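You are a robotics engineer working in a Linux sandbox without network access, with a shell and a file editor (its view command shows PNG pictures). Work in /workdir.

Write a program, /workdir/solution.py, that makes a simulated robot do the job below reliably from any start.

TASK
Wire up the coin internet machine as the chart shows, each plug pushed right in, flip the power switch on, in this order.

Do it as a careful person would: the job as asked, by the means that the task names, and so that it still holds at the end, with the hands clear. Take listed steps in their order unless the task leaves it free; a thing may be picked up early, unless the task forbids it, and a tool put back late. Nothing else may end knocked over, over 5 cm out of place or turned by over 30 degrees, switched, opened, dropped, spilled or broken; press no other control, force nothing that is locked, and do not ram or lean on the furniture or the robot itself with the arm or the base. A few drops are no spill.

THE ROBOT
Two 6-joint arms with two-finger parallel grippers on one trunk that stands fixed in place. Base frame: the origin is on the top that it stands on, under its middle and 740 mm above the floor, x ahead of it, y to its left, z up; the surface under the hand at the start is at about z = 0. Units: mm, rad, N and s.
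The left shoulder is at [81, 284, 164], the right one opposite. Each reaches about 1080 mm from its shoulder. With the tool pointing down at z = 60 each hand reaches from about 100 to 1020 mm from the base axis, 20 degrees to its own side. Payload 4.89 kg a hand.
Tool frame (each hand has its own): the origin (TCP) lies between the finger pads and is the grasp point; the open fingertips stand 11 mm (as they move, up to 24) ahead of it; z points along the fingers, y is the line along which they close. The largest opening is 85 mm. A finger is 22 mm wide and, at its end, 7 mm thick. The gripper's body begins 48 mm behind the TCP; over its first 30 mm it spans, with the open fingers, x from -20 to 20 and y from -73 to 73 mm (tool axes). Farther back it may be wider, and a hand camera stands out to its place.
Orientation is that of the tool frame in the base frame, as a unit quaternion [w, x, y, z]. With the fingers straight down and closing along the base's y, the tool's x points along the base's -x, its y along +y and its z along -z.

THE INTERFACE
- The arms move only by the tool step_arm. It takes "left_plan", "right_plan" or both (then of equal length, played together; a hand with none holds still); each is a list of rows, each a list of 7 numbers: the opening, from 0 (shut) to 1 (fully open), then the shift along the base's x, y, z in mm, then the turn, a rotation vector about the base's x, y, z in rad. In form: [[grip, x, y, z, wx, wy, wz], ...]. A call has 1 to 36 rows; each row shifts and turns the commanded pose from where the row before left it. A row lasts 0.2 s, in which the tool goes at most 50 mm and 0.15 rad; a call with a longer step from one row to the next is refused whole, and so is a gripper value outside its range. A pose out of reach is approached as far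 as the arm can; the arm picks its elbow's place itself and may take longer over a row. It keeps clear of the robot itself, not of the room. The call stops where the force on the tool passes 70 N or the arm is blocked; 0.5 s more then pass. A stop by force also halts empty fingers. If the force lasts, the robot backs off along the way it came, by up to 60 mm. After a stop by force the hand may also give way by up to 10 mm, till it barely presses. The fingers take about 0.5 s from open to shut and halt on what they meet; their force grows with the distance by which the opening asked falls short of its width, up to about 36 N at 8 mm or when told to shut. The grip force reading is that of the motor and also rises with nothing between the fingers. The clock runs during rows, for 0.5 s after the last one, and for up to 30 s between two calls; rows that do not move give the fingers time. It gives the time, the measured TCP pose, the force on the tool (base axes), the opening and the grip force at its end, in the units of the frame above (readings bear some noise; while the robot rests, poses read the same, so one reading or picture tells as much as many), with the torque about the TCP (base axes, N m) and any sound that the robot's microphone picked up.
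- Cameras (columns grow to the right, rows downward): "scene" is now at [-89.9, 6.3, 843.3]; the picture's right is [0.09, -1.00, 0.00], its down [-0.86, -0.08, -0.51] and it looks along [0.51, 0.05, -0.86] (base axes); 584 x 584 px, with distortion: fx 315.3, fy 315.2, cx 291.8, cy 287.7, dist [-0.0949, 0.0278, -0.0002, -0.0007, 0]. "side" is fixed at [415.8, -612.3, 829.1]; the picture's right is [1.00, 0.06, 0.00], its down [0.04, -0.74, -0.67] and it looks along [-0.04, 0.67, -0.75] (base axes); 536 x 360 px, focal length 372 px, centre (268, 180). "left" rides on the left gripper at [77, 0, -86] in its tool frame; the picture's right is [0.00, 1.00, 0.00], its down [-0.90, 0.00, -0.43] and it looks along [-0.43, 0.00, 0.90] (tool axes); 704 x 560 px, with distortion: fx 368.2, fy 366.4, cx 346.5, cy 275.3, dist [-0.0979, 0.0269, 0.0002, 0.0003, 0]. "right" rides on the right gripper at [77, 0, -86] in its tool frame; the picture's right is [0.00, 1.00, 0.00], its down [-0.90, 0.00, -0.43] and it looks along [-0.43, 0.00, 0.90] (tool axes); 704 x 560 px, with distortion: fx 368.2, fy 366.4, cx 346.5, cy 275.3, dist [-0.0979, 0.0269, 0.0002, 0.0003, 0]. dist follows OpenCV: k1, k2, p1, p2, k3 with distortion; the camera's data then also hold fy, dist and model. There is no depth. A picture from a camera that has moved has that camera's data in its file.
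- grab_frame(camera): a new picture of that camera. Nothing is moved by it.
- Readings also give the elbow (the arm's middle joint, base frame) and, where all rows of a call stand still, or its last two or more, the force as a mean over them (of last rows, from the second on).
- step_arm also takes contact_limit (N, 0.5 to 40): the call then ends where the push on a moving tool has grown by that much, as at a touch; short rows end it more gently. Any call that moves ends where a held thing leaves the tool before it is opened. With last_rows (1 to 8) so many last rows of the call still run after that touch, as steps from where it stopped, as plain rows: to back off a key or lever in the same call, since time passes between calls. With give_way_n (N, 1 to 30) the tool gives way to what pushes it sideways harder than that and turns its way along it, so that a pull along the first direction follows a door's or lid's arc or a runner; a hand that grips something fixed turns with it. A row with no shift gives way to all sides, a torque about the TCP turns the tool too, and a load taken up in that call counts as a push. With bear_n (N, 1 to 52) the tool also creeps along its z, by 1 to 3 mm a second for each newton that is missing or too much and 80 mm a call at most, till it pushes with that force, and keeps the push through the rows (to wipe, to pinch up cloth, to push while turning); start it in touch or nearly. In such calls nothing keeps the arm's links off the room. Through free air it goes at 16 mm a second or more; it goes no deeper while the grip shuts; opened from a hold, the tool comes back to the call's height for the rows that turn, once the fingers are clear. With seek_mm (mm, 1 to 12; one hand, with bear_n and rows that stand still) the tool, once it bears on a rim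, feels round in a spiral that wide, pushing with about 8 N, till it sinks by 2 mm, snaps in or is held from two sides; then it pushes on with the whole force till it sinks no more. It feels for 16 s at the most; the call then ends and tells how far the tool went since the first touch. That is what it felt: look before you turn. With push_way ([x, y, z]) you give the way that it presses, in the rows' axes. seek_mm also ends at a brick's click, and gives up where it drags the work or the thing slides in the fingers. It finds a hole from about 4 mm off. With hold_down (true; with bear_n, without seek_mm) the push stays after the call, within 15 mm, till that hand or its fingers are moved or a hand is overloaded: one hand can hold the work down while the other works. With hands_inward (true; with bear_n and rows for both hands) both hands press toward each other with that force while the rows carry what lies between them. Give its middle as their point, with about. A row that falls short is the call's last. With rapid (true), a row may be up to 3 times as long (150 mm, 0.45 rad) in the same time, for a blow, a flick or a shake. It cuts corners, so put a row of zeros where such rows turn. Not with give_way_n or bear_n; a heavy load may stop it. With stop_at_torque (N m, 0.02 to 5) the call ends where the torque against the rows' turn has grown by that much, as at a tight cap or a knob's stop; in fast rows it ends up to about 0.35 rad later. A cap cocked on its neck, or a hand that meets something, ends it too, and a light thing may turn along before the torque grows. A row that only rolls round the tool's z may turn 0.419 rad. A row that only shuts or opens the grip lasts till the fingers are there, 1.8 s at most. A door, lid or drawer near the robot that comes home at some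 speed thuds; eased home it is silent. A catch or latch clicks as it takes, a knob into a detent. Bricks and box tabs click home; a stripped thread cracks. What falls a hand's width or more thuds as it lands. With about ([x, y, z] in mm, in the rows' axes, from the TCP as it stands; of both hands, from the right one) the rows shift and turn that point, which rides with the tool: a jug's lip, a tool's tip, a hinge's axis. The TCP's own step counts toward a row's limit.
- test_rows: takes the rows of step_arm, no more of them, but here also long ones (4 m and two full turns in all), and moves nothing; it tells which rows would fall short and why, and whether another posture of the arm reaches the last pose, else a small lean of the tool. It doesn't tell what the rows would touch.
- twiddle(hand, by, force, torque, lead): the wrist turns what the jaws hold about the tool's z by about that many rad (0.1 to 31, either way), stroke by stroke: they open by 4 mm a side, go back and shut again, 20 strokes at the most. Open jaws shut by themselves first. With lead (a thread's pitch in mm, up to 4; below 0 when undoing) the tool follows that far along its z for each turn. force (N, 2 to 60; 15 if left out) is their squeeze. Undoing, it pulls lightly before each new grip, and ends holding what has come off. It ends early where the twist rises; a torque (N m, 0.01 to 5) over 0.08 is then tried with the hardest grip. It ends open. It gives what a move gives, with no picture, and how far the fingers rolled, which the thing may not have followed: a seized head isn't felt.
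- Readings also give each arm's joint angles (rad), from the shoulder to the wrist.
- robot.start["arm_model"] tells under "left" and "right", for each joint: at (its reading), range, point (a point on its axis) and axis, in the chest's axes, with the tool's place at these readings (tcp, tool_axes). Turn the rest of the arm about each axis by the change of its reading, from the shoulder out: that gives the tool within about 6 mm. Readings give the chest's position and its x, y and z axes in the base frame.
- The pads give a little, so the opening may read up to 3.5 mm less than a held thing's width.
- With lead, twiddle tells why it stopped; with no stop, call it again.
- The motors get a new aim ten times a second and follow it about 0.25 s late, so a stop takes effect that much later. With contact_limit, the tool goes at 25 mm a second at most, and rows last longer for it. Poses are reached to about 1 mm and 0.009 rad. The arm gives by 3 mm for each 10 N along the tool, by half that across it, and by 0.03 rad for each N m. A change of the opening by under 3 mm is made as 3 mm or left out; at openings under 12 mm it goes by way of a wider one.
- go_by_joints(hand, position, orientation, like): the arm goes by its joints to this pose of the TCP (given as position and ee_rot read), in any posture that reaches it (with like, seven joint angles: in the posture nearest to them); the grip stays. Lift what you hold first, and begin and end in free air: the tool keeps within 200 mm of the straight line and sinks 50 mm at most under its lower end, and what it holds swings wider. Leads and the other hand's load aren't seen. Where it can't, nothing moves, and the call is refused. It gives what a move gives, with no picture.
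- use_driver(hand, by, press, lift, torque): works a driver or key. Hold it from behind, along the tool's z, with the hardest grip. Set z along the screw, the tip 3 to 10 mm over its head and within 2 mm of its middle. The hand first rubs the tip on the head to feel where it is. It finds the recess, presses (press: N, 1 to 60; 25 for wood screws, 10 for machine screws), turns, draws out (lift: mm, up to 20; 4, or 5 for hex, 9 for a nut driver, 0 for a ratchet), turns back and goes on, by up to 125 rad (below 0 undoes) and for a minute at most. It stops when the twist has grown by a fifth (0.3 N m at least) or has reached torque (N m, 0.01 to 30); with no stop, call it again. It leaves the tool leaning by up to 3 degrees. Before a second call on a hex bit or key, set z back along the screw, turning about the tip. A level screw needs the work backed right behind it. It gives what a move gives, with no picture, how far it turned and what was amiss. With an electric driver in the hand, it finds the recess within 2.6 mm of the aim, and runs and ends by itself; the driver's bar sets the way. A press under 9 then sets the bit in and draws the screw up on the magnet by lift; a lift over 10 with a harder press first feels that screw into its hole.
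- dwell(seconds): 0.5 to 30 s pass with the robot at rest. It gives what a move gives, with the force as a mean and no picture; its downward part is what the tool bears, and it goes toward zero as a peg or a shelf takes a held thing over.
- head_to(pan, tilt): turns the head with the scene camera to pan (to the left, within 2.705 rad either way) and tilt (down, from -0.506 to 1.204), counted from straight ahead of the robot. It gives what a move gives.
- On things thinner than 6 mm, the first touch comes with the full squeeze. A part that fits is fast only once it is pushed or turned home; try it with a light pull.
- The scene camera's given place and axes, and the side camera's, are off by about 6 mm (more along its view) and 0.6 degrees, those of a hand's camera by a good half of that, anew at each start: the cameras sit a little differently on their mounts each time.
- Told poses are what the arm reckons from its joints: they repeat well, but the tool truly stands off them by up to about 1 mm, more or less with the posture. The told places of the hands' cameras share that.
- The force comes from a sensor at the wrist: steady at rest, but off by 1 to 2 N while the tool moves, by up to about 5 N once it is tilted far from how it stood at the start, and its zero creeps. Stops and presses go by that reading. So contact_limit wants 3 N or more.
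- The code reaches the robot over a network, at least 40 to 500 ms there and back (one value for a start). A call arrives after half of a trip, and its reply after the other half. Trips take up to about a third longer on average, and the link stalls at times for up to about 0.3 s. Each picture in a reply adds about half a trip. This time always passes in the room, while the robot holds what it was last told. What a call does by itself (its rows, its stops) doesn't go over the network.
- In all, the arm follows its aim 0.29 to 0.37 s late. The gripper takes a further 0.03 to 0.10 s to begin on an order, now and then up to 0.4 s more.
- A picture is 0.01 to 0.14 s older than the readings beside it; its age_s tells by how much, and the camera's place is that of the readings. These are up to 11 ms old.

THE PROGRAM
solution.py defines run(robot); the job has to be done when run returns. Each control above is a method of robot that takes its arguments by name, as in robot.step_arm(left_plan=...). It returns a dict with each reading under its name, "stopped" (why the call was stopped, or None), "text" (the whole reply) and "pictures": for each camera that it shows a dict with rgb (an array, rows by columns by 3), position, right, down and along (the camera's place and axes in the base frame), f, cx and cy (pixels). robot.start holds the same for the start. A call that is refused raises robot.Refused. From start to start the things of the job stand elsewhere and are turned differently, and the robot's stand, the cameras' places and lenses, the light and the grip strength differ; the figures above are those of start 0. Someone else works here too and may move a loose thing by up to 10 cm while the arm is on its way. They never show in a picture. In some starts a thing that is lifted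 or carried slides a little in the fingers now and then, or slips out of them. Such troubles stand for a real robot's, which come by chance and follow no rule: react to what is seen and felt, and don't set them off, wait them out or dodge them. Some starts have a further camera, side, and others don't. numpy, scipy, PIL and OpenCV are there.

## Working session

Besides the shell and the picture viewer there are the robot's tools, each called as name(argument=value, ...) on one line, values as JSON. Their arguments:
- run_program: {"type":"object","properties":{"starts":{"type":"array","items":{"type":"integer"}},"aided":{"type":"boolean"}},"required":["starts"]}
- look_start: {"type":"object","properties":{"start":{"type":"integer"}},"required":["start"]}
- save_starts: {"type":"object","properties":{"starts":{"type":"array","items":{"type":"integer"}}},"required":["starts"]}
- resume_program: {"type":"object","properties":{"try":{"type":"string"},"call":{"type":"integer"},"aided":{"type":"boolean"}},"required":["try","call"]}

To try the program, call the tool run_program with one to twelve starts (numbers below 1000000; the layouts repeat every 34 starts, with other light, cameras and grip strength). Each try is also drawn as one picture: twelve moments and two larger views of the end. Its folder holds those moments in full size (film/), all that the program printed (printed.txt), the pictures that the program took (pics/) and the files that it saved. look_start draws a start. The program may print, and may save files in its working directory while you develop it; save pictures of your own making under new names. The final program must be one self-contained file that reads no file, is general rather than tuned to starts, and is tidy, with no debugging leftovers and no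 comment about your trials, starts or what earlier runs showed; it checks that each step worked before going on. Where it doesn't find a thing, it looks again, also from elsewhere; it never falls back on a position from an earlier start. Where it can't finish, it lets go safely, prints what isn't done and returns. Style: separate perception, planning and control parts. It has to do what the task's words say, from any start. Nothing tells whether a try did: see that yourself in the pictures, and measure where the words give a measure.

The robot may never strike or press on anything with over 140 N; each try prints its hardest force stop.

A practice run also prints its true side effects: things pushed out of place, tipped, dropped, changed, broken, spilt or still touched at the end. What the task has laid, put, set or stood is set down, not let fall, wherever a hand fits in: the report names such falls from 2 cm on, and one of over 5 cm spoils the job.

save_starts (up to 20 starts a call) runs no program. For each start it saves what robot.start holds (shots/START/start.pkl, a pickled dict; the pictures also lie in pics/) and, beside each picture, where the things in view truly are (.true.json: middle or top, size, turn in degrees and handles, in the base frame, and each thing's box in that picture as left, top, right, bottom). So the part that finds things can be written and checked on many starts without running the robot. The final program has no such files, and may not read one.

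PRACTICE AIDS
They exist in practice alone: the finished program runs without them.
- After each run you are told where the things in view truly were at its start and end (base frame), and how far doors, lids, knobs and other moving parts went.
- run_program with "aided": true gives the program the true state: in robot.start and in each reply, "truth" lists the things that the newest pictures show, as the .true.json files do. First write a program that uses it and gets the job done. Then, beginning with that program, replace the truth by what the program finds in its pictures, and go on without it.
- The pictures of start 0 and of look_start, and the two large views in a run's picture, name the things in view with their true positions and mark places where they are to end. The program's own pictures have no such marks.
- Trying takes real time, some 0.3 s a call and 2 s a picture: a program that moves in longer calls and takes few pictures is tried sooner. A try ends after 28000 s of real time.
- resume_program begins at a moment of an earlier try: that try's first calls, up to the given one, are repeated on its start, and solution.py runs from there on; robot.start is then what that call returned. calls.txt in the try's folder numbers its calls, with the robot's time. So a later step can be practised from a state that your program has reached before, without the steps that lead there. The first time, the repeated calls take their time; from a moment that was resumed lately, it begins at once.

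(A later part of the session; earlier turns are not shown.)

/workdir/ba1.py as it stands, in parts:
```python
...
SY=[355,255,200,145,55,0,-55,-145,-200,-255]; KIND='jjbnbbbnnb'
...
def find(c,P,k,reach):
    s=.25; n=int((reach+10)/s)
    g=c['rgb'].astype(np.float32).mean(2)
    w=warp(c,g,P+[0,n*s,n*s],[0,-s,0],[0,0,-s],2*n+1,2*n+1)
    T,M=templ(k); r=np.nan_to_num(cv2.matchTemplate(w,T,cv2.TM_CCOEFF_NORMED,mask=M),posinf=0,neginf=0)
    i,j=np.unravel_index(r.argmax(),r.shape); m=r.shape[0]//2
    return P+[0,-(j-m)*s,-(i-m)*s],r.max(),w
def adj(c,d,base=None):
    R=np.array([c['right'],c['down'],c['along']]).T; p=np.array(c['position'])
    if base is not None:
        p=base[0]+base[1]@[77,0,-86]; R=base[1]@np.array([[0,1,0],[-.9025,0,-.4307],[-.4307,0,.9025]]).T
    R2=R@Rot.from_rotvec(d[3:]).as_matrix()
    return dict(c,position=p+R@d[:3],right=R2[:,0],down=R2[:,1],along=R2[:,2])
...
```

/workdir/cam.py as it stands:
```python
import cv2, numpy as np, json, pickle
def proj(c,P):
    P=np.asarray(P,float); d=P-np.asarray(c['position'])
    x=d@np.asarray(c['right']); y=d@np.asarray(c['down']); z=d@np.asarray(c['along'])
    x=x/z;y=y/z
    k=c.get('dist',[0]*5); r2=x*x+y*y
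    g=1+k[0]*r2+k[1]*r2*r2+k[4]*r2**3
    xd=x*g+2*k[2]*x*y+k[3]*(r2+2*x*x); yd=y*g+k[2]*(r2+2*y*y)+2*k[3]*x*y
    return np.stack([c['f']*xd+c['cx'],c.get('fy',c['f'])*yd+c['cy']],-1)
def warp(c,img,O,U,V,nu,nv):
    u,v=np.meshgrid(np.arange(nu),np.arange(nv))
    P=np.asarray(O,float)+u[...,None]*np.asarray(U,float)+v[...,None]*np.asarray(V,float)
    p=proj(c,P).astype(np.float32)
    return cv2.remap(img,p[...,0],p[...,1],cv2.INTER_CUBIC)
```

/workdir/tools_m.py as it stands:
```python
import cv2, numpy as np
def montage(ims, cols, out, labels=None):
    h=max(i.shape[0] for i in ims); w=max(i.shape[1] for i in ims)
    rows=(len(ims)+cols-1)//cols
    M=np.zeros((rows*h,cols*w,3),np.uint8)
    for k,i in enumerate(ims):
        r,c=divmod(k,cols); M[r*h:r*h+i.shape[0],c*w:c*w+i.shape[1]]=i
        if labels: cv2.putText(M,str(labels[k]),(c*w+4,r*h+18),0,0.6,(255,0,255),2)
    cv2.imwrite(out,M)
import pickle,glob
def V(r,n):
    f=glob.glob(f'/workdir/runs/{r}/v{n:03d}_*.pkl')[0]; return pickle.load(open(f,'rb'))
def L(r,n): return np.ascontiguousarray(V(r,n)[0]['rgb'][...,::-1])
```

View /workdir/start0/pics/000_scene.png

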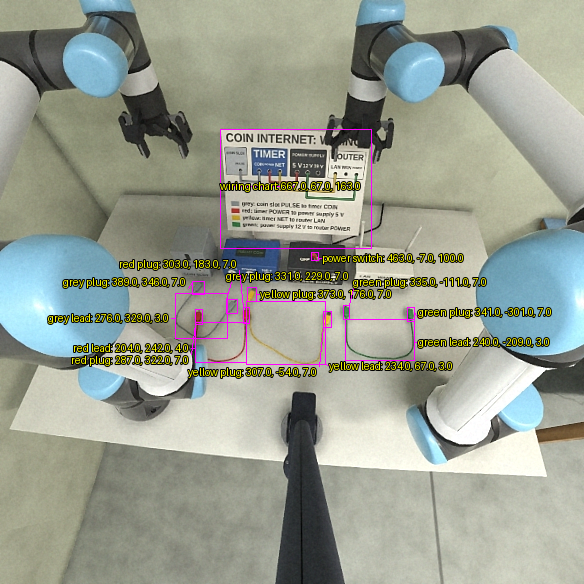

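```bash
cd /workdir; python -c "
from tools_m import *
montage([L('007_start9',1),L('007_start9',2),L('007_start27',1),L('007_start27',2)],2,'tmp/a.png')
import glob
print(sorted(glob.glob('runs/005_start8/v*')))
print(sorted(glob.glob('runs/004_start0/v*')))
"; cat shots/0/pics/000_scene.true.json | head -c 3500; ls runs/005_start8 runs/005_start8/pics | head -60
```

```text
['runs/005_start8/v001_scene.pkl', 'runs/005_start8/v002_left.pkl', 'runs/005_start8/v003_left.pkl', 'runs/005_start8/v004_left.pkl', 'runs/005_start8/v005_left.pkl', 'runs/005_start8/v006_scene.pkl', 'runs/005_start8/v007_left.pkl', 'runs/005_start8/v008_left.pkl', 'runs/005_start8/v009_left.pkl', 'runs/005_start8/v010_left.pkl', 'runs/005_start8/v011_scene.pkl', 'runs/005_start8/v012_left.pkl', 'runs/005_start8/v013_left.pkl', 'runs/005_start8/v014_left.pkl', 'runs/005_start8/v015_left.pkl', 'runs/005_start8/v016_scene.pkl', 'runs/005_start8/v017_left.pkl', 'runs/005_start8/v018_left.pkl', 'runs/005_start8/v019_left.pkl', 'runs/005_start8/v020_left.pkl', 'runs/005_start8/v021_scene.pkl', 'runs/005_start8/v022_left.pkl', 'runs/005_start8/v023_left.pkl', 'runs/005_start8/v024_left.pkl', 'runs/005_start8/v025_left.pkl', 'runs/005_start8/v026_scene.pkl', 'runs/005_start8/v027_right.pkl', 'runs/005_start8/v028_right.pkl', 'runs/005_start8/v029_right.pkl', 'runs/005_start8/v030_right.pkl', 'runs/005_start8/v031_scene.pkl', 'runs/005_start8/v032_right.pkl', 'runs/005_start8/v033_right.pkl', 'runs/005_start8/v034_right.pkl', 'runs/005_start8/v035_right.pkl', 'runs/005_start8/v036_scene.pkl', 'runs/005_start8/v037_right.pkl', 'runs/005_start8/v038_right.pkl', 'runs/005_start8/v039_right.pkl', 'runs/005_start8/v040_right.pkl', 'runs/005_start8/v041_scene.pkl']
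['runs/004_start0/v001_scene.pkl', 'runs/004_start0/v002_left.pkl', 'runs/004_start0/v003_left.pkl', 'runs/004_start0/v004_left.pkl', 'runs/004_start0/v005_left.pkl', 'runs/004_start0/v006_left.pkl', 'runs/004_start0/v007_left.pkl', 'runs/004_start0/v008_left.pkl', 'runs/004_start0/v009_scene.pkl', 'runs/004_start0/v010_left.pkl', 'runs/004_start0/v011_left.pkl', 'runs/004_start0/v012_left.pkl', 'runs/004_start0/v013_left.pkl', 'runs/004_start0/v014_left.pkl', 'runs/004_start0/v015_left.pkl', 'runs/004_start0/v016_left.pkl', 'runs/004_start0/v017_scene.pkl', 'runs/004_start0/v018_left.pkl', 'runs/004_start0/v019_left.pkl', 'runs/004_start0/v020_left.pkl', 'runs/004_start0/v021_left.pkl', 'runs/004_start0/v022_left.pkl', 'runs/004_start0/v023_left.pkl', 'runs/004_start0/v024_left.pkl', 'runs/004_start0/v025_scene.pkl', 'runs/004_start0/v026_left.pkl', 'runs/004_start0/v027_left.pkl', 'runs/004_start0/v028_left.pkl', 'runs/004_start0/v029_left.pkl', 'runs/004_start0/v030_left.pkl', 'runs/004_start0/v031_left.pkl', 'runs/004_start0/v032_left.pkl', 'runs/004_start0/v033_scene.pkl', 'runs/004_start0/v034_left.pkl', 'runs/004_start0/v035_left.pkl', 'runs/004_start0/v036_left.pkl', 'runs/004_start0/v037_left.pkl', 'runs/004_start0/v038_left.pkl', 'runs/004_start0/v039_left.pkl', 'runs/004_start0/v040_left.pkl', 'runs/004_start0/v041_scene.pkl']
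{"time_s": 0.0, "things": [{"name": "grey lead", "centre": [276.0, 329.0, 3.0], "corners": [[367.0, 357.0, 7.0], [273.0, 388.0, 2.0], [226.0, 296.0, 2.0], [309.0, 240.0, 7.0]], "top_z": 7.0, "box": [175, 293, 227, 338]}, {"name": "grey plug", "centre": [389.0, 346.0, 7.0], "size": [16.0, 14.0, 52.0], "yaw": -116.0, "tilt": 90, "foot_top_z": [0.0, 14.0], "box": [192, 281, 204, 294]}, {"name": "grey plug", "centre": [331.0, 229.0, 7.0], "size": [16.0, 14.0, 52.0], "yaw": -116.0, "tilt": 90, "foot_top_z": [0.0, 14.0], "box": [226, 299, 237, 313]}, {"name": "red lead", "centre": [204.0, 242.0, 4.0], "corners": [[282.0, 180.0, 7.0], [265.0, 320.0, 8.0], [173.0, 293.0, 3.0], [185.0, 183.0, 2.0]], "top_z": 8.0, "box": [195, 322, 246, 362]}, {"name": "red plug", "centre": [287.0, 322.0, 7.0], "size": [16.0, 14.0, 48.0], "yaw": -83.0, "tilt": 89, "foot_top_z": [0.0, 15.0], "box": [195, 309, 202, 324]}, {"name": "red plug", "centre": [303.0, 183.0, 7.0], "size": [16.0, 14.0, 48.0], "yaw": -83.0, "tilt": 90, "foot_top_z": [0.0, 14.0], "box": [243, 307, 249, 323]}, {"name": "yellow lead", "centre": [234.0, 67.0, 3.0], "corners": [[351.0, 183.0, 7.0], [249.0, 157.0, 2.0], [180.0, -25.0, 2.0], [284.0, -48.0, 7.0]], "top_z": 7.0, "box": [246, 301, 325, 364]}, {"name": "yellow plug", "centre": [373.0, 176.0, 7.0], "size": [16.0, 14.0, 51.0], "yaw": -106.0, "tilt": 90, "foot_top_z": [0.0, 14.0], "box": [247, 287, 256, 301]}, {"name": "yellow plug", "centre": [307.0, -54.0, 7.0], "size": [16.0, 14.0, 51.0], "yaw": -106.0, "tilt": 90, "foot_top_z": [0.0, 14.0], "box": [323, 311, 331, 327]}, {"name": "green lead", "centre": [240.0, -209.0, 3.0], "corners": [[319.0, -301.0, 7.0], [313.0, -111.0, 7.0], [224.0, -123.0, 2.0], [223.0, -289.0, 2.0]], "top_z": 7.0, "box": [345, 319, 414, 360]}, {"name":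 "green plug", "centre": [335.0, -111.0, 7.0], "size": [16.0, 14.0, 48.0], "yaw": -88.0, "tilt": 90, "foot_top_z": [0.0, 14.0], "box": [343, 305, 349, 319]}, {"name": "green plug", "centre": [341.0, -301.0, 7.0], "size": [16.0, 14.0, 48.0], "yaw": -88.0, "tilt": 90, "foot_top_z": [0.0, 14.0], "box": [407, 307, 414, 321]}, {"name": "power switch", "centre": [463.0, -7.0, 100.0], "handles": [[463.0, -5.0, 104.0]], "moves": "turns", "axis": [1.0, 0.0, 0.0], "pivot": [463.0, -15.0, 82.0], "now": -25.0, "shut_open": [-25.0, 25.0], "box": [311, 252, 318, 260]}, {"name": "wiring chart", "centre": [667.0, 67.0, 163.0], "size": [420.0, 183.0, 325.0], "yaw": -89.0, "tilt": 0, "foot_top_z": [0.0, 325.0], "box": [220, 129, 371, 248]}]}runs/005_start8:
calls.txt
film
film.png
pics
printed.txt
solution.py
v001_scene.pkl
v002_left.pkl
v003_left.pkl
v004_left.pkl
v005_left.pkl
v006_scene.pkl
v007_left.pkl
v008_left.pkl
v009_left.pkl
v010_left.pkl
v011_scene.pkl
v012_left.pkl
v013_left.pkl
v014_left.pkl
v015_left.pkl
v016_scene.pkl
v017_left.pkl
v018_left.pkl
v019_left.pkl
v020_left.pkl
v021_scene.pkl
v022_left.pkl
v023_left.pkl
v024_left.pkl
v025_left.pkl
v026_scene.pkl
v027_right.pkl
v028_right.pkl
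v029_right.pkl
v030_right.pkl
v031_scene.pkl
v032_right.pkl
v033_right.pkl
v034_right.pkl
v035_right.pkl
v036_scene.pkl
v037_right.pkl
v038_right.pkl
v039_right.pkl
v040_right.pkl
v041_scene.pkl

runs/005_start8/pics:
000_left.json
000_left.png
000_right.json
000_right.png
000_scene.json
000_scene.png
000_side.json
000_side.png
002_scene.json
002_scene.png
```

View /workdir/tmp/a.png

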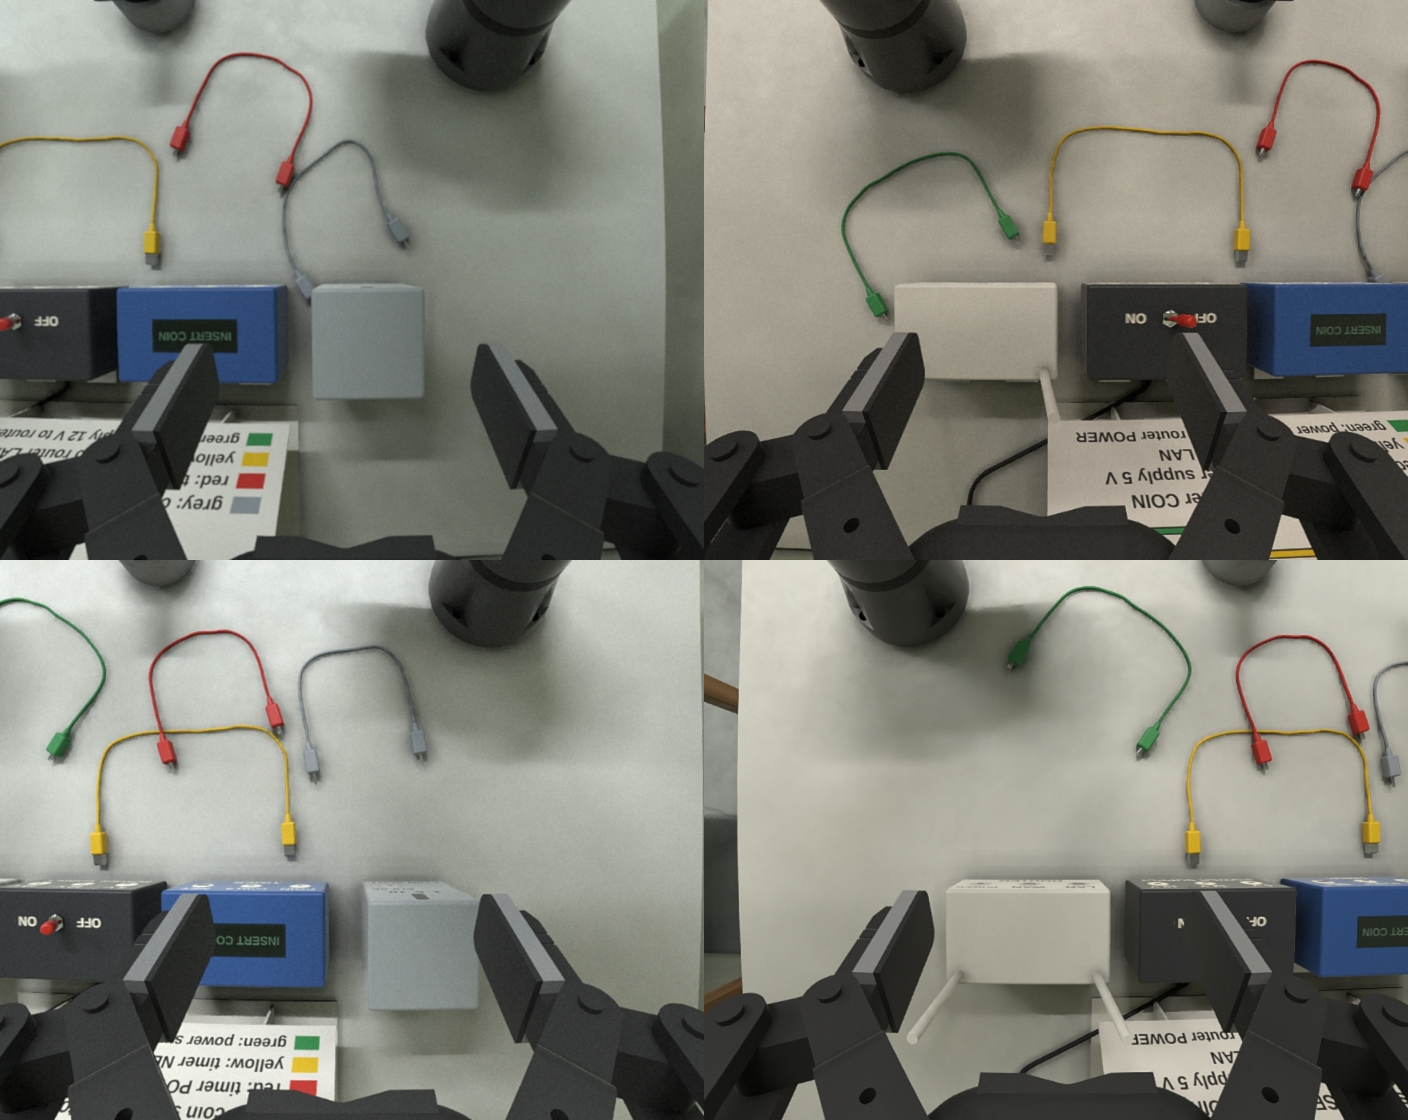

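```bash
cd /workdir; python -c "
from tools_m import *
montage([L('005_start8',n) for n in (2,3,4,5,22,24)],3,'tmp/a.png',labels=(2,3,4,5,22,24))
"; cat runs/005_start8/solution.py; cat runs/005_start8/printed.txt | head -60
```

```text
import sys; sys.path.insert(0,'/workdir')
from devlib import *
PIN={'grey':14,'red':10,'green':10,'yellow':13}
def fine(a,h,p,R):
    for i in range(4):
        q,_=a.pose(h)
        if np.abs(q-p).max()<.25: break
        a.move(h,p,R)
    print('fine',i,a.pose(h)[0]-p)
def plug_in(a,h,col,side,ys,tilt=15,off=(0,0)):
    print('=====',col,off,tilt)
    a.look('scene'); P=sorted([t for t in a.truth if t['name']==col+' plug'],key=lambda t:-t['centre'][1])[side]
    yaw=P['yaw']+90; u=Rz(yaw)[:,0]; body=np.array(P['centre'])+u*(10-PIN[col])/2
    R=ori(tilt,yaw); tipc=body-2*u; tipc[2]=1+11*np.sin(np.radians(tilt))
    p=tipc-R[:,2]*24
    a.move(h,[p[0]-10,p[1],130],R,g=.33)
    a.move(h,p-R[:,2]*20,R)
    a.move(h,p,R,v=10); a.grip(h,0); a.look(h,col+' plug')
    p,R=a.pose(h); inh=R.T@(body-p); inh[1]=0; print('inhand',inh)
    a.move(h,p+[-10,0,45],R,v=20)
    R=ori(tilt,0); tgt=np.array([428-14-PIN[col]-2,ys+off[0],40+off[1]])-R@inh
    a.move(h,tgt+[-15,0,10],R,v=25); a.move(h,tgt,R,v=10); fine(a,h,tgt,R); a.look(h,col+' plug')
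    for i in range(14):
        L=a.step(h,[[0,1,0,0,0,0,0]]*2+[[0]*7]*2,'push%d'%(2*i))
        if 'snap' in L['text'] or L[h+'_contact_force'][0]<-50: break
    a.look(h,col+' plug')
    a.grip(h,.33); p,R=a.pose(h); a.move(h,p+[-15,0,50]); a.look(h,col+' plug')
    a.move(h,p+[-40,0,90])
def run(robot):
    a=A(robot)
    a.move('right',[400,-400,300])
    plug_in(a,'left','grey',0,290)
    plug_in(a,'left','grey',1,190,off=(1,1))
    plug_in(a,'left','red',0,135)
    plug_in(a,'left','red',1,-10,off=(-1,-1))
    plug_in(a,'left','yellow',0,80,off=(0,1))
    a.move('left',[400,400,300])
    plug_in(a,'right','yellow',1,-210,off=(1.5,0))
    plug_in(a,'right','green',0,-65,off=(0,2))
    plug_in(a,'right','green',1,-320,tilt=5)
    a.look('scene')
===== grey (0, 0) 15
grip left [328.7, 406.2, 94.9] F [0.2, -0.6, -0.9] T [0.1, -0.02, 0.04] w 0.0 24.1  [] 8.6 1.0
  pic 2 [([346.0, 411.0, 7.0], 22.0, 90, [0.0, 14.0]), ([394.0, 291.0, 7.0], 22.0, 90, [0.0, 14.0])]
inhand [ 7.5  0.  89. ]
fine 3 [0.6 0.1 0. ]
  pic 3 [([346.0, 411.0, 7.0], 22.0, 90, [0.0, 14.0]), ([394.0, 291.0, 7.0], 22.0, 90, [0.0, 14.0])]
push0 left [384.4, 289.8, 127.7] F [-0.1, -0.1, -1.0] T [0.0, -0.06, 0.0] w 0.0 24.3  [] 20.8 1.1
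push2 left [386.5, 290.0, 127.7] F [-0.2, -0.4, -1.0] T [0.05, -0.07, 0.04] w 0.0 24.1  [] 22.4 1.1
push4 left [388.4, 290.2, 127.6] F [-0.8, -0.5, -1.0] T [0.06, -0.17, 0.04] w 0.0 24.4  [] 24.0 1.1
push6 left [390.8, 289.9, 127.8] F [-0.4, -0.2, -0.8] T [0.02, -0.1, 0.01] w 0.0 24.8  [] 25.6 1.0
push8 left [392.6, 289.7, 127.4] F [-0.4, -0.2, -0.9] T [0.03, -0.11, 0.01] w 0.0 24.1  [] 27.2 1.2
push10 left [394.4, 290.0, 127.5] F [-0.5, -0.2, -0.9] T [0.02, -0.11, 0.0] w 0.0 24.0  [] 28.8 1.0
push12 left [396.7, 289.7, 127.4] F [-0.7, 0.3, -0.7] T [-0.04, -0.13, -0.01] w 0.0 24.3  [] 30.4 1.0
push14 left [398.6, 289.8, 127.3] F [-0.3, -0.2, -0.6] T [0.03, -0.09, 0.0] w 0.0 24.7  [] 32.0 1.0
push16 left [400.9, 289.7, 127.3] F [-0.2, -0.3, -0.5] T [0.03, -0.07, 0.01] w 0.0 24.3  [] 33.6 1.3
push18 left [402.7, 289.7, 127.1] F [-0.2, -0.5, -0.7] T [0.07, -0.09, 0.02] w 0.0 24.7  [] 35.2 1.1
push20 left [404.9, 289.9, 127.3] F [-0.1, 0.0, -1.0] T [0.01, -0.06, 0.01] w 0.0 24.7  [] 36.8 1.1
push22 left [406.9, 289.8, 127.4] F [-0.1, -0.3, -0.9] T [0.04, -0.06, 0.02] w 0.0 23.9  [] 38.4 1.1
push24 left [408.6, 289.9, 127.4] F [-0.6, -0.3, -1.3] T [0.05, -0.13, 0.01] w 0.0 24.3  [] 40.0 1.2
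push26 left [410.8, 289.5, 127.3] F [-0.3, -0.3, -1.2] T [0.02, -0.09, 0.01] w 0.0 24.8  [] 41.6 1.1
  pic 4 [([346.0, 411.0, 7.0], 22.0, 90, [0.0, 14.0]), ([394.0, 291.0, 7.0], 22.0, 90, [0.0, 14.0])]
grip left [410.8, 289.6, 127.3] F [-0.3, -0.2, -1.1] T [0.03, -0.09, 0.01] w 27.9 0.0  [] 43.2 1.0
  pic 5 [([346.0, 411.0, 7.0], 22.0, 90, [0.0, 14.0]), ([394.0, 291.0, 7.0], 22.0, 90, [0.0, 14.0])]
===== grey (1, 1) 15
grip left [384.8, 286.7, 26.6] F [-0.1, -0.8, 0.0] T [0.12, -0.03, 0.04] w 16.1 32.0  [] 52.4 1.4
  pic 7 [([346.0, 411.0, 7.0], 22.0, 90, [0.0, 14.0]), ([394.0, 290.0, 7.0], 22.0, 90, [0.0, 14.0])]
inhand [-2.9  0.  21. ]
fine 2 [-0.1  0.   0. ]
  pic 8 [([348.0, 408.0, 7.0], 42.0, 90, [0.0, 14.0]), ([400.0, 191.0, 41.0], 0.0, 90, [34.0, 48.0])]
push0 left [391.2, 191.2, 61.3] F [-0.7, 0.0, -0.4] T [0.01, -0.11, 0.01] w 16.1 32.3  [] 61.7 1.9
push2 left [392.7, 191.1, 60.8] F [-3.1, -1.3, -1.3] T [0.05, -0.04, -0.02] w 16.1 31.7  [] 63.3 1.9
push4 left [393.8, 190.5, 59.6] F [-4.5, -1.9, -3.0] T [-0.03, 0.08, -0.08] w 16.1 31.8  [] 64.9 1.7
push6 left [395.7, 190.2, 59.7] F [-3.9, -4.8, -3.0] T [-0.07, 0.12, -0.16] w 16.1 32.1  [] 66.5 2.4
push8 left [398.2, 190.1, 59.8] F [-4.4, -4.3, -2.9] T [-0.04, 0.03, -0.13] w 16.1 31.4  [] 68.1 2.3
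push10 left [399.5, 189.9, 59.7] F [-5.2, -4.0, -2.6] T [-0.05, 0.1, -0.12] w 16.1 32.1  [] 69.7 2.1
push12 left [400.9, 190.0, 59.7] F [-9.8, -3.6, -1.9] T [-0.04, 0.18, -0.12] w 16.1 32.2  [] 71.3 2.2
push14 left [401.7, 190.0, 59.6] F [-12.9, -3.6, -1.2] T [0.03, 0.17, -0.08] w 16.1 31.3  [] 72.9 2.1
push16 left [402.6, 190.1, 59.8] F [-16.2, -3.4, -0.4] T [0.02, 0.21, -0.07] w 16.1 31.7  [] 74.5 2.0
push18 left [406.0, 190.2, 59.7] F [-12.7, -2.3, -1.3] T [-0.15, 0.09, -0.1] w 16.1 31.4  ['heard: snap'] 76.2 2.5
  pic 9 [([349.0, 408.0, 7.0], 45.0, 90, [0.0, 14.0]), ([415.0, 190.0, 40.0], 0.0, 90, [33.0, 47.0])]
grip left [406.0, 190.2, 59.7] F [-0.7, 0.5, -1.0] T [-0.08, -0.14, -0.01] w 27.9 0.1  [] 78.3 2.0
  pic 10 [([349.0, 408.0, 7.0], 45.0, 90, [0.0, 14.0]), ([415.0, 190.0, 40.0], 0.0, 90, [33.0, 47.0])]
===== red (0, 0) 15
grip left [305.9, 256.2, 37.1] F [-0.5, -0.6, -0.7] T [0.09, -0.12, 0.04] w 16.1 31.6  [] 87.2 1.5
  pic 12 [([316.0, 259.0, 7.0], 14.0, 90, [0.0, 14.0]), ([351.0, 123.0, 7.0], 14.0, 90, [0.0, 14.0])]
inhand [-2.5  0.  31.8]
fine 3 [0.5 0.2 0.3]
  pic 13 [([402.0, 135.0, 40.0], -1.0, 92, [32.0, 48.0]), ([351.0, 121.0, 7.0], 29.0, 90, [0.0, 14.0])]
push0 left [393.5, 135.2, 70.0] F [-0.5, 0.1, -1.4] T [0.0, -0.11, 0.0] w 16.1 31.7  [] 99.2 2.0
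push2 left [394.8, 135.1, 70.2] F [-3.6, 0.2, -0.6] T [0.0, 0.0, -0.01] w 16.1 31.2  [] 100.8 1.9
push4 left [396.1, 135.2, 70.2] F [-6.1, 0.1, 0.0] T [0.05, 0.09, 0.02] w 16.1 31.3  [] 102.4 1.7
push6 left [396.7, 135.1, 70.3] F [-9.3, 0.0, 1.0] T [0.07, 0.19, 0.02] w 16.1 31.4  [] 104.0 1.5
push8 left [398.0, 135.3, 70.1] F [-11.8, 0.7, 2.2] T [-0.05, 0.26, -0.01] w 16.1 31.3  [] 105.6 1.8
push10 left [398.5, 135.3, 70.2] F [-14.7, 0.6, 2.7] T [-0.01, 0.3, -0.01] w 16.1 31.8  [] 107.2 1.9
push12 left [399.4, 135.1, 70.6] F [-19.5, 1.0, 3.6] T [-0.01, 0.36, -0.02] w 16.1 31.6  [] 108.8 1.7
push14 left [402.8, 135.0, 71.0] F [-14.2, 0.4, 2.8] T [0.03, 0.19, 0.01] w 16.1 31.5  ['heard: snap'] 110.4 2.2
  pic 14 [([413.0, 135.0, 40.0], -1.0, 89, [33.0, 48.0]), ([351.0, 121.0, 7.0], 31.0, 90, [0.0, 14.0])]
grip left [402.7, 135.1, 71.0] F [-0.4, -0.3, -0.8] T [0.04, -0.09, 0.0] w 28.5 0.0  [] 112.4 1.6
  pic 15 [([413.0, 135.0, 40.0], -1.0, 90, [33.0, 47.0]), ([351.0, 121.0, 7.0], 31.0, 90, [0.0, 14.0])]
===== red (-1, -1) 15
```

View /workdir/tmp/a.png

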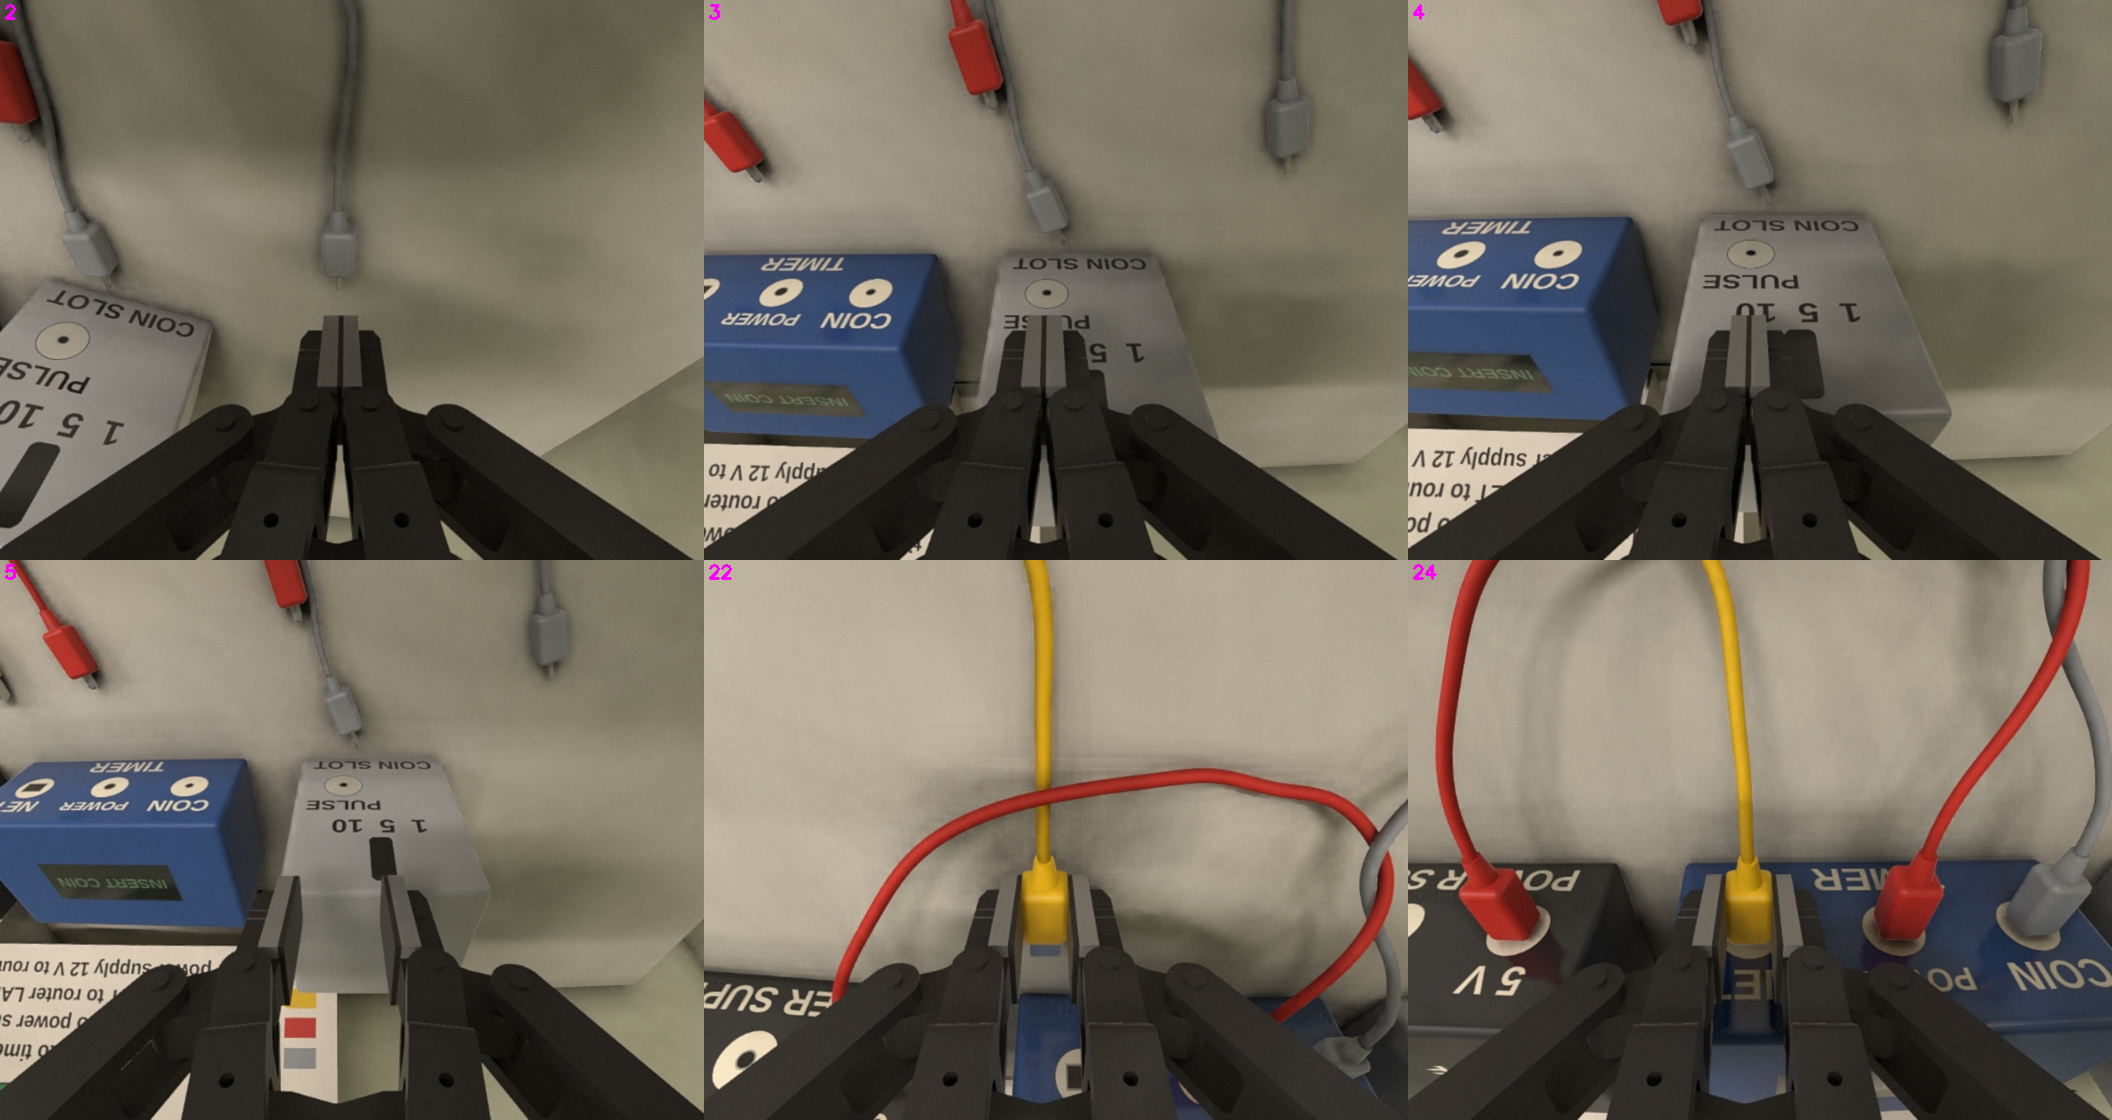

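```bash
cd /workdir; python -c "
from tools_m import *
ims=[cv2.resize(L(r,n)[250:440,280:410],None,fx=2.4,fy=2.4,interpolation=cv2.INTER_CUBIC) for r,n in [('005_start8',7),('005_start8',8),('005_start8',9),('005_start8',17),('005_start8',18),('005_start8',23),('004_start0',3),('004_start0',4),('004_start0',5),('004_start0',6),('004_start0',7),('004_start0',8)]]
montage(ims,6,'tmp/a.png')
montage([L('007_start0',n) for n in (12,13,14,15)],2,'tmp/b.png')
"
```

```text
(no output)
```

View /workdir/tmp/a.png

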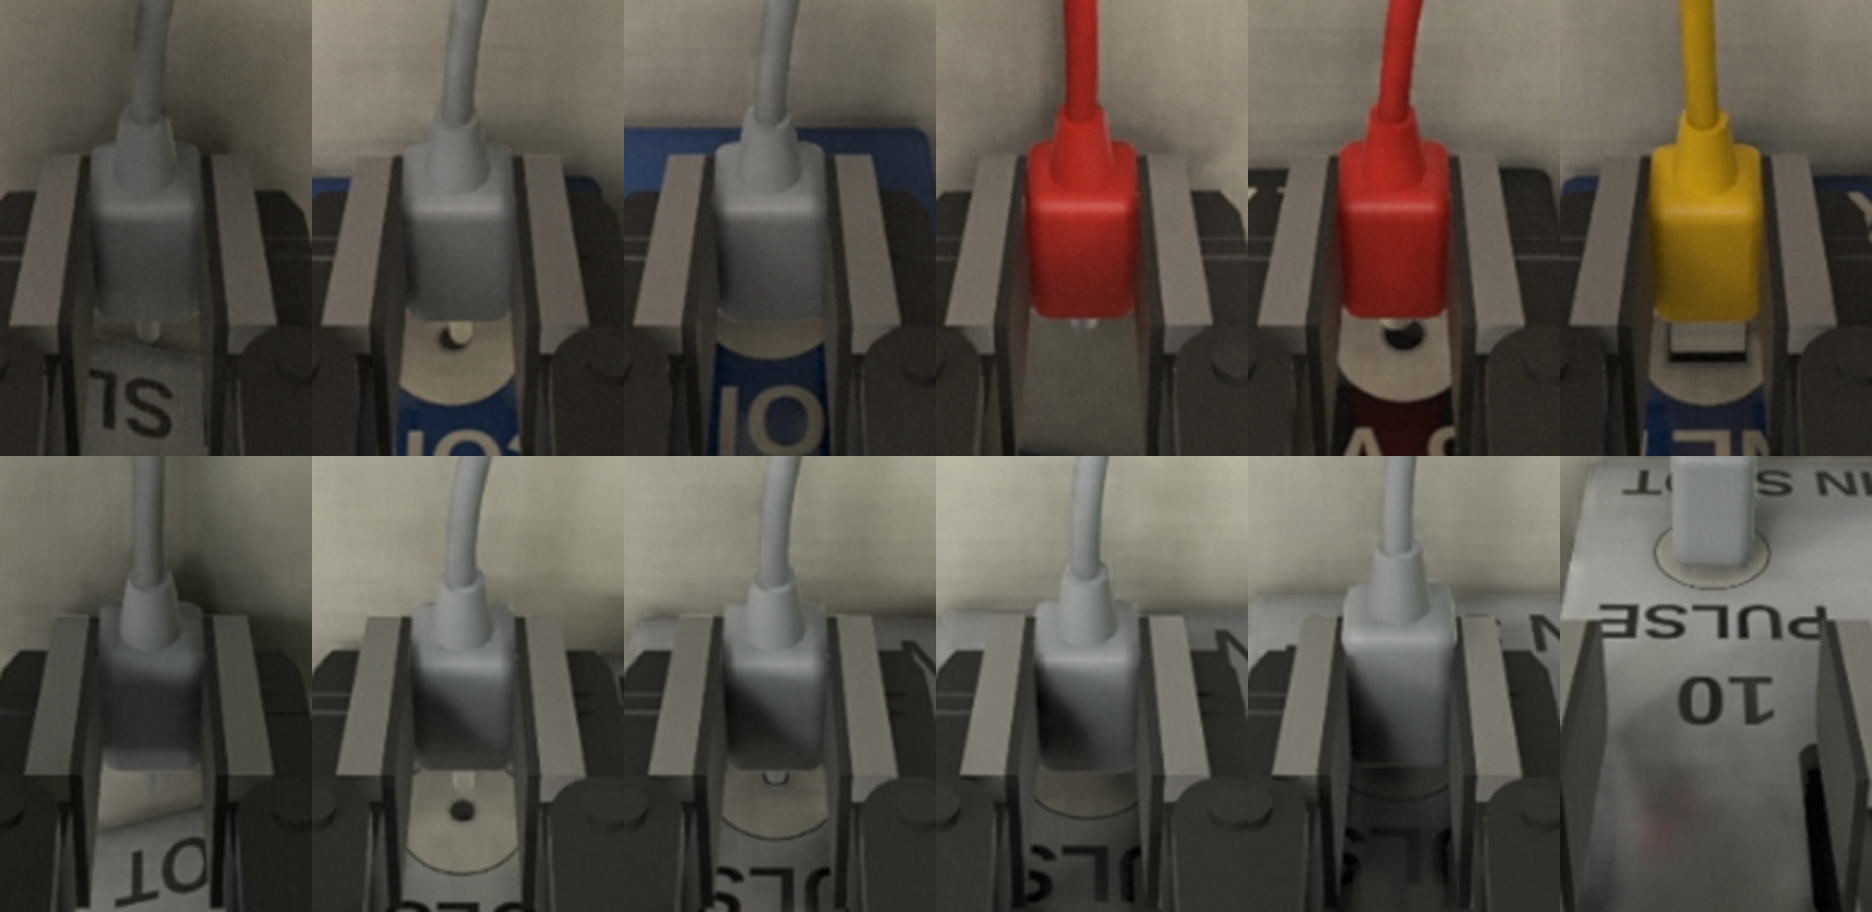

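View /workdir/tmp/b.png

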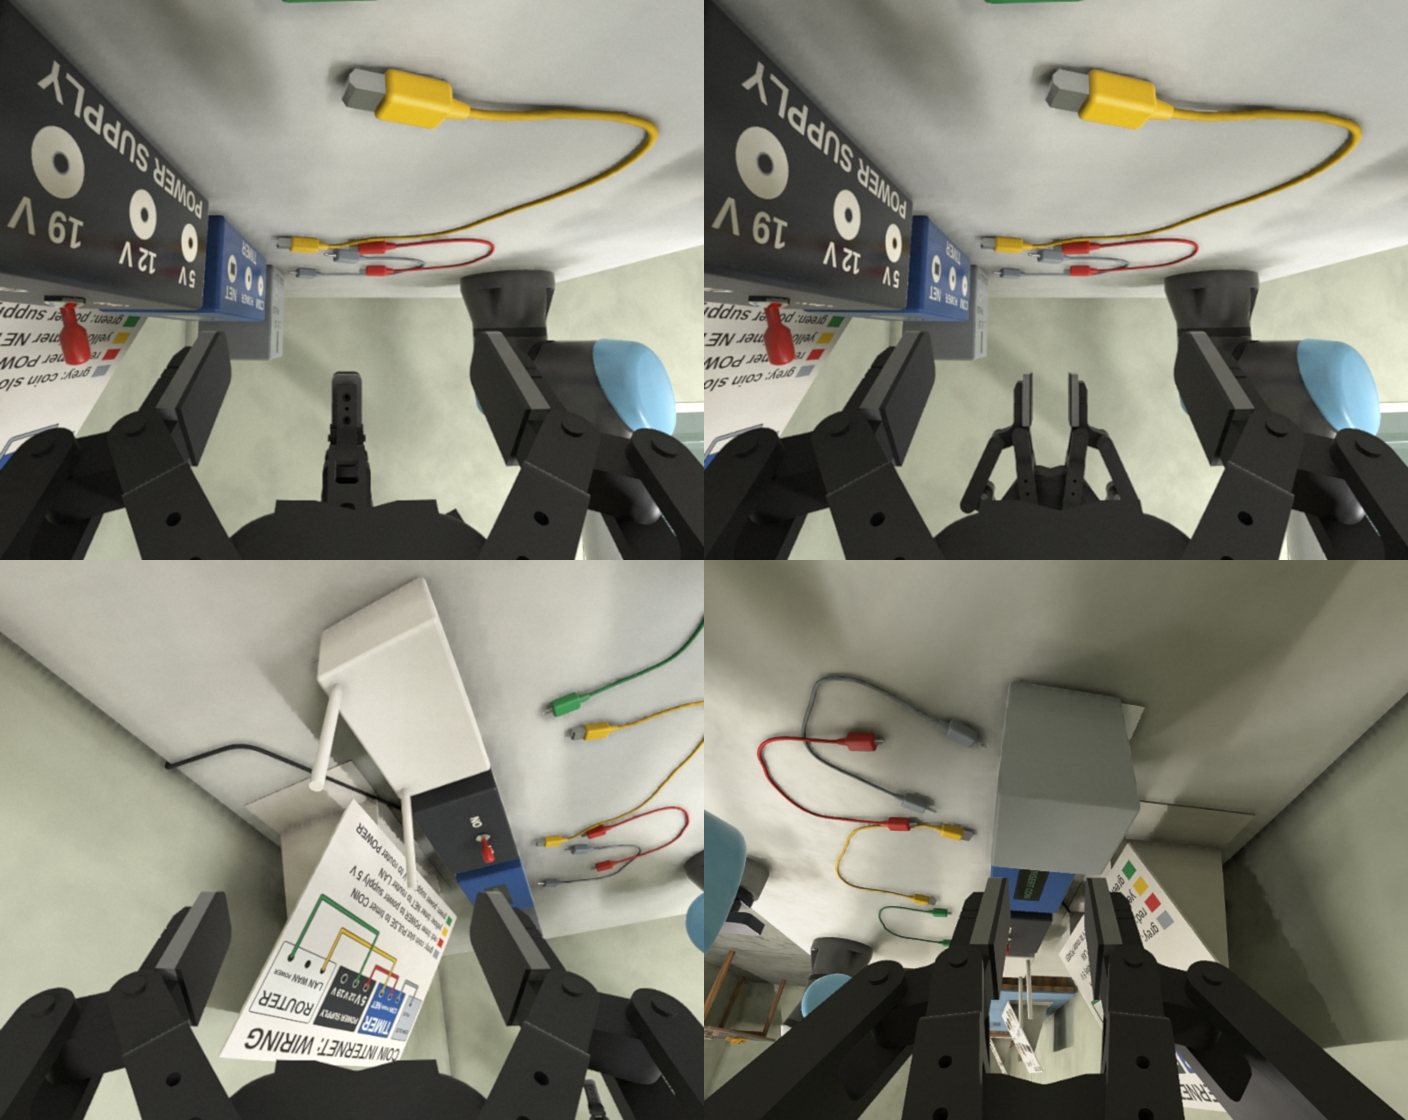

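```bash
cd /workdir; cat > tmp/wire.py <<'E'
import sys; sys.path.insert(0,'/workdir')
from ba1 import *
def calib(s,fx,my,ns):
    D=[]
    for n in ns:
        c,p,w=V(f'007_start{s}',n)
        for y,k in zip(SY,KIND):
            P=np.array([fx,my+y,40.]); uv=proj(c,P)
            if not(30<uv[0]<674 and 20<uv[1]<540): continue
            Q,sc,w=find(c,P,k,9)
            if sc>.8: D.append((c,p,y,proj(c,Q)))
    def res(x):
        r=[(proj(adj(c,x[:6]),[fx,my+y,40])-uv)/.4 for c,p,y,uv in D]
        return np.r_[np.ravel(r),x[:3]/4,x[3:6]/.008]
    return least_squares(res,np.zeros(6),loss='soft_l1').x
BOX=[(0,100,330,430,140),(0,70,120,280,76),(0,70,-80,80,80),(0,70,-280,-120,70)]
def draw(c,img,fx,my,k=2):
    img=cv2.resize(img,None,fx=k,fy=k,interpolation=cv2.INTER_CUBIC)
    for x0,x1,y0,y1,h in BOX:
        C=[(fx+x,my+y,z) for x in(x0,x1) for y in(y0,y1) for z in(0,h)]
        for i in range(8):
            for b in(1,2,4):
                if not i&b:
                    P=np.linspace(C[i],C[i|b],12)
                    if ((P-c['position'])@c['along']).min()<30: continue
                    q=(proj(c,P)+.5)*k-.5
                    if abs(q).max()<3000: cv2.polylines(img,[np.round(q*16).astype(np.int32)],False,(255,0,255),1,cv2.LINE_AA,4)
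    return img
if __name__=='__main__':
    dl=calib(0,428,-15,(4,5,6,7)); dr=calib(0,428,-15,(8,9,10,11))
    ims=[]
    for n,d in((1,dl),(2,dr),(15,dl),(14,dr)):
        c=adj(V('007_start0',n)[0],d); ims.append(draw(c,L('007_start0',n),428,-15,1.4))
    montage(ims,2,'tmp/a.png')
    c=adj(V('007_start0',13)[0],dr)
    # gripper outline in the plane through the left tool (y=110)
    w=warp(c,L('007_start0',13),[330-100,110,300],[.25,0,0],[0,0,-.25],800,800)
    for z in range(100,301,10): cv2.line(w,(0,(300-z)*4),(10 if z%50 else 800,(300-z)*4),(255,0,255),1)
    for x in range(-100,101,10): cv2.line(w,((x+100)*4,0),((x+100)*4,800),(255,255,0) if x%50==0 else (120,120,0),1)
    c=adj(V('007_start0',12)[0],dr)
    w2=warp(c,L('007_start0',12),[463,-15+40,130],[0,0,0],[0,0,0],1,1)
    cv2.imwrite('tmp/b.png',np.clip(w*1.8,0,255).astype(np.uint8))
E
python tmp/wire.py
```

```text
(no output)
```

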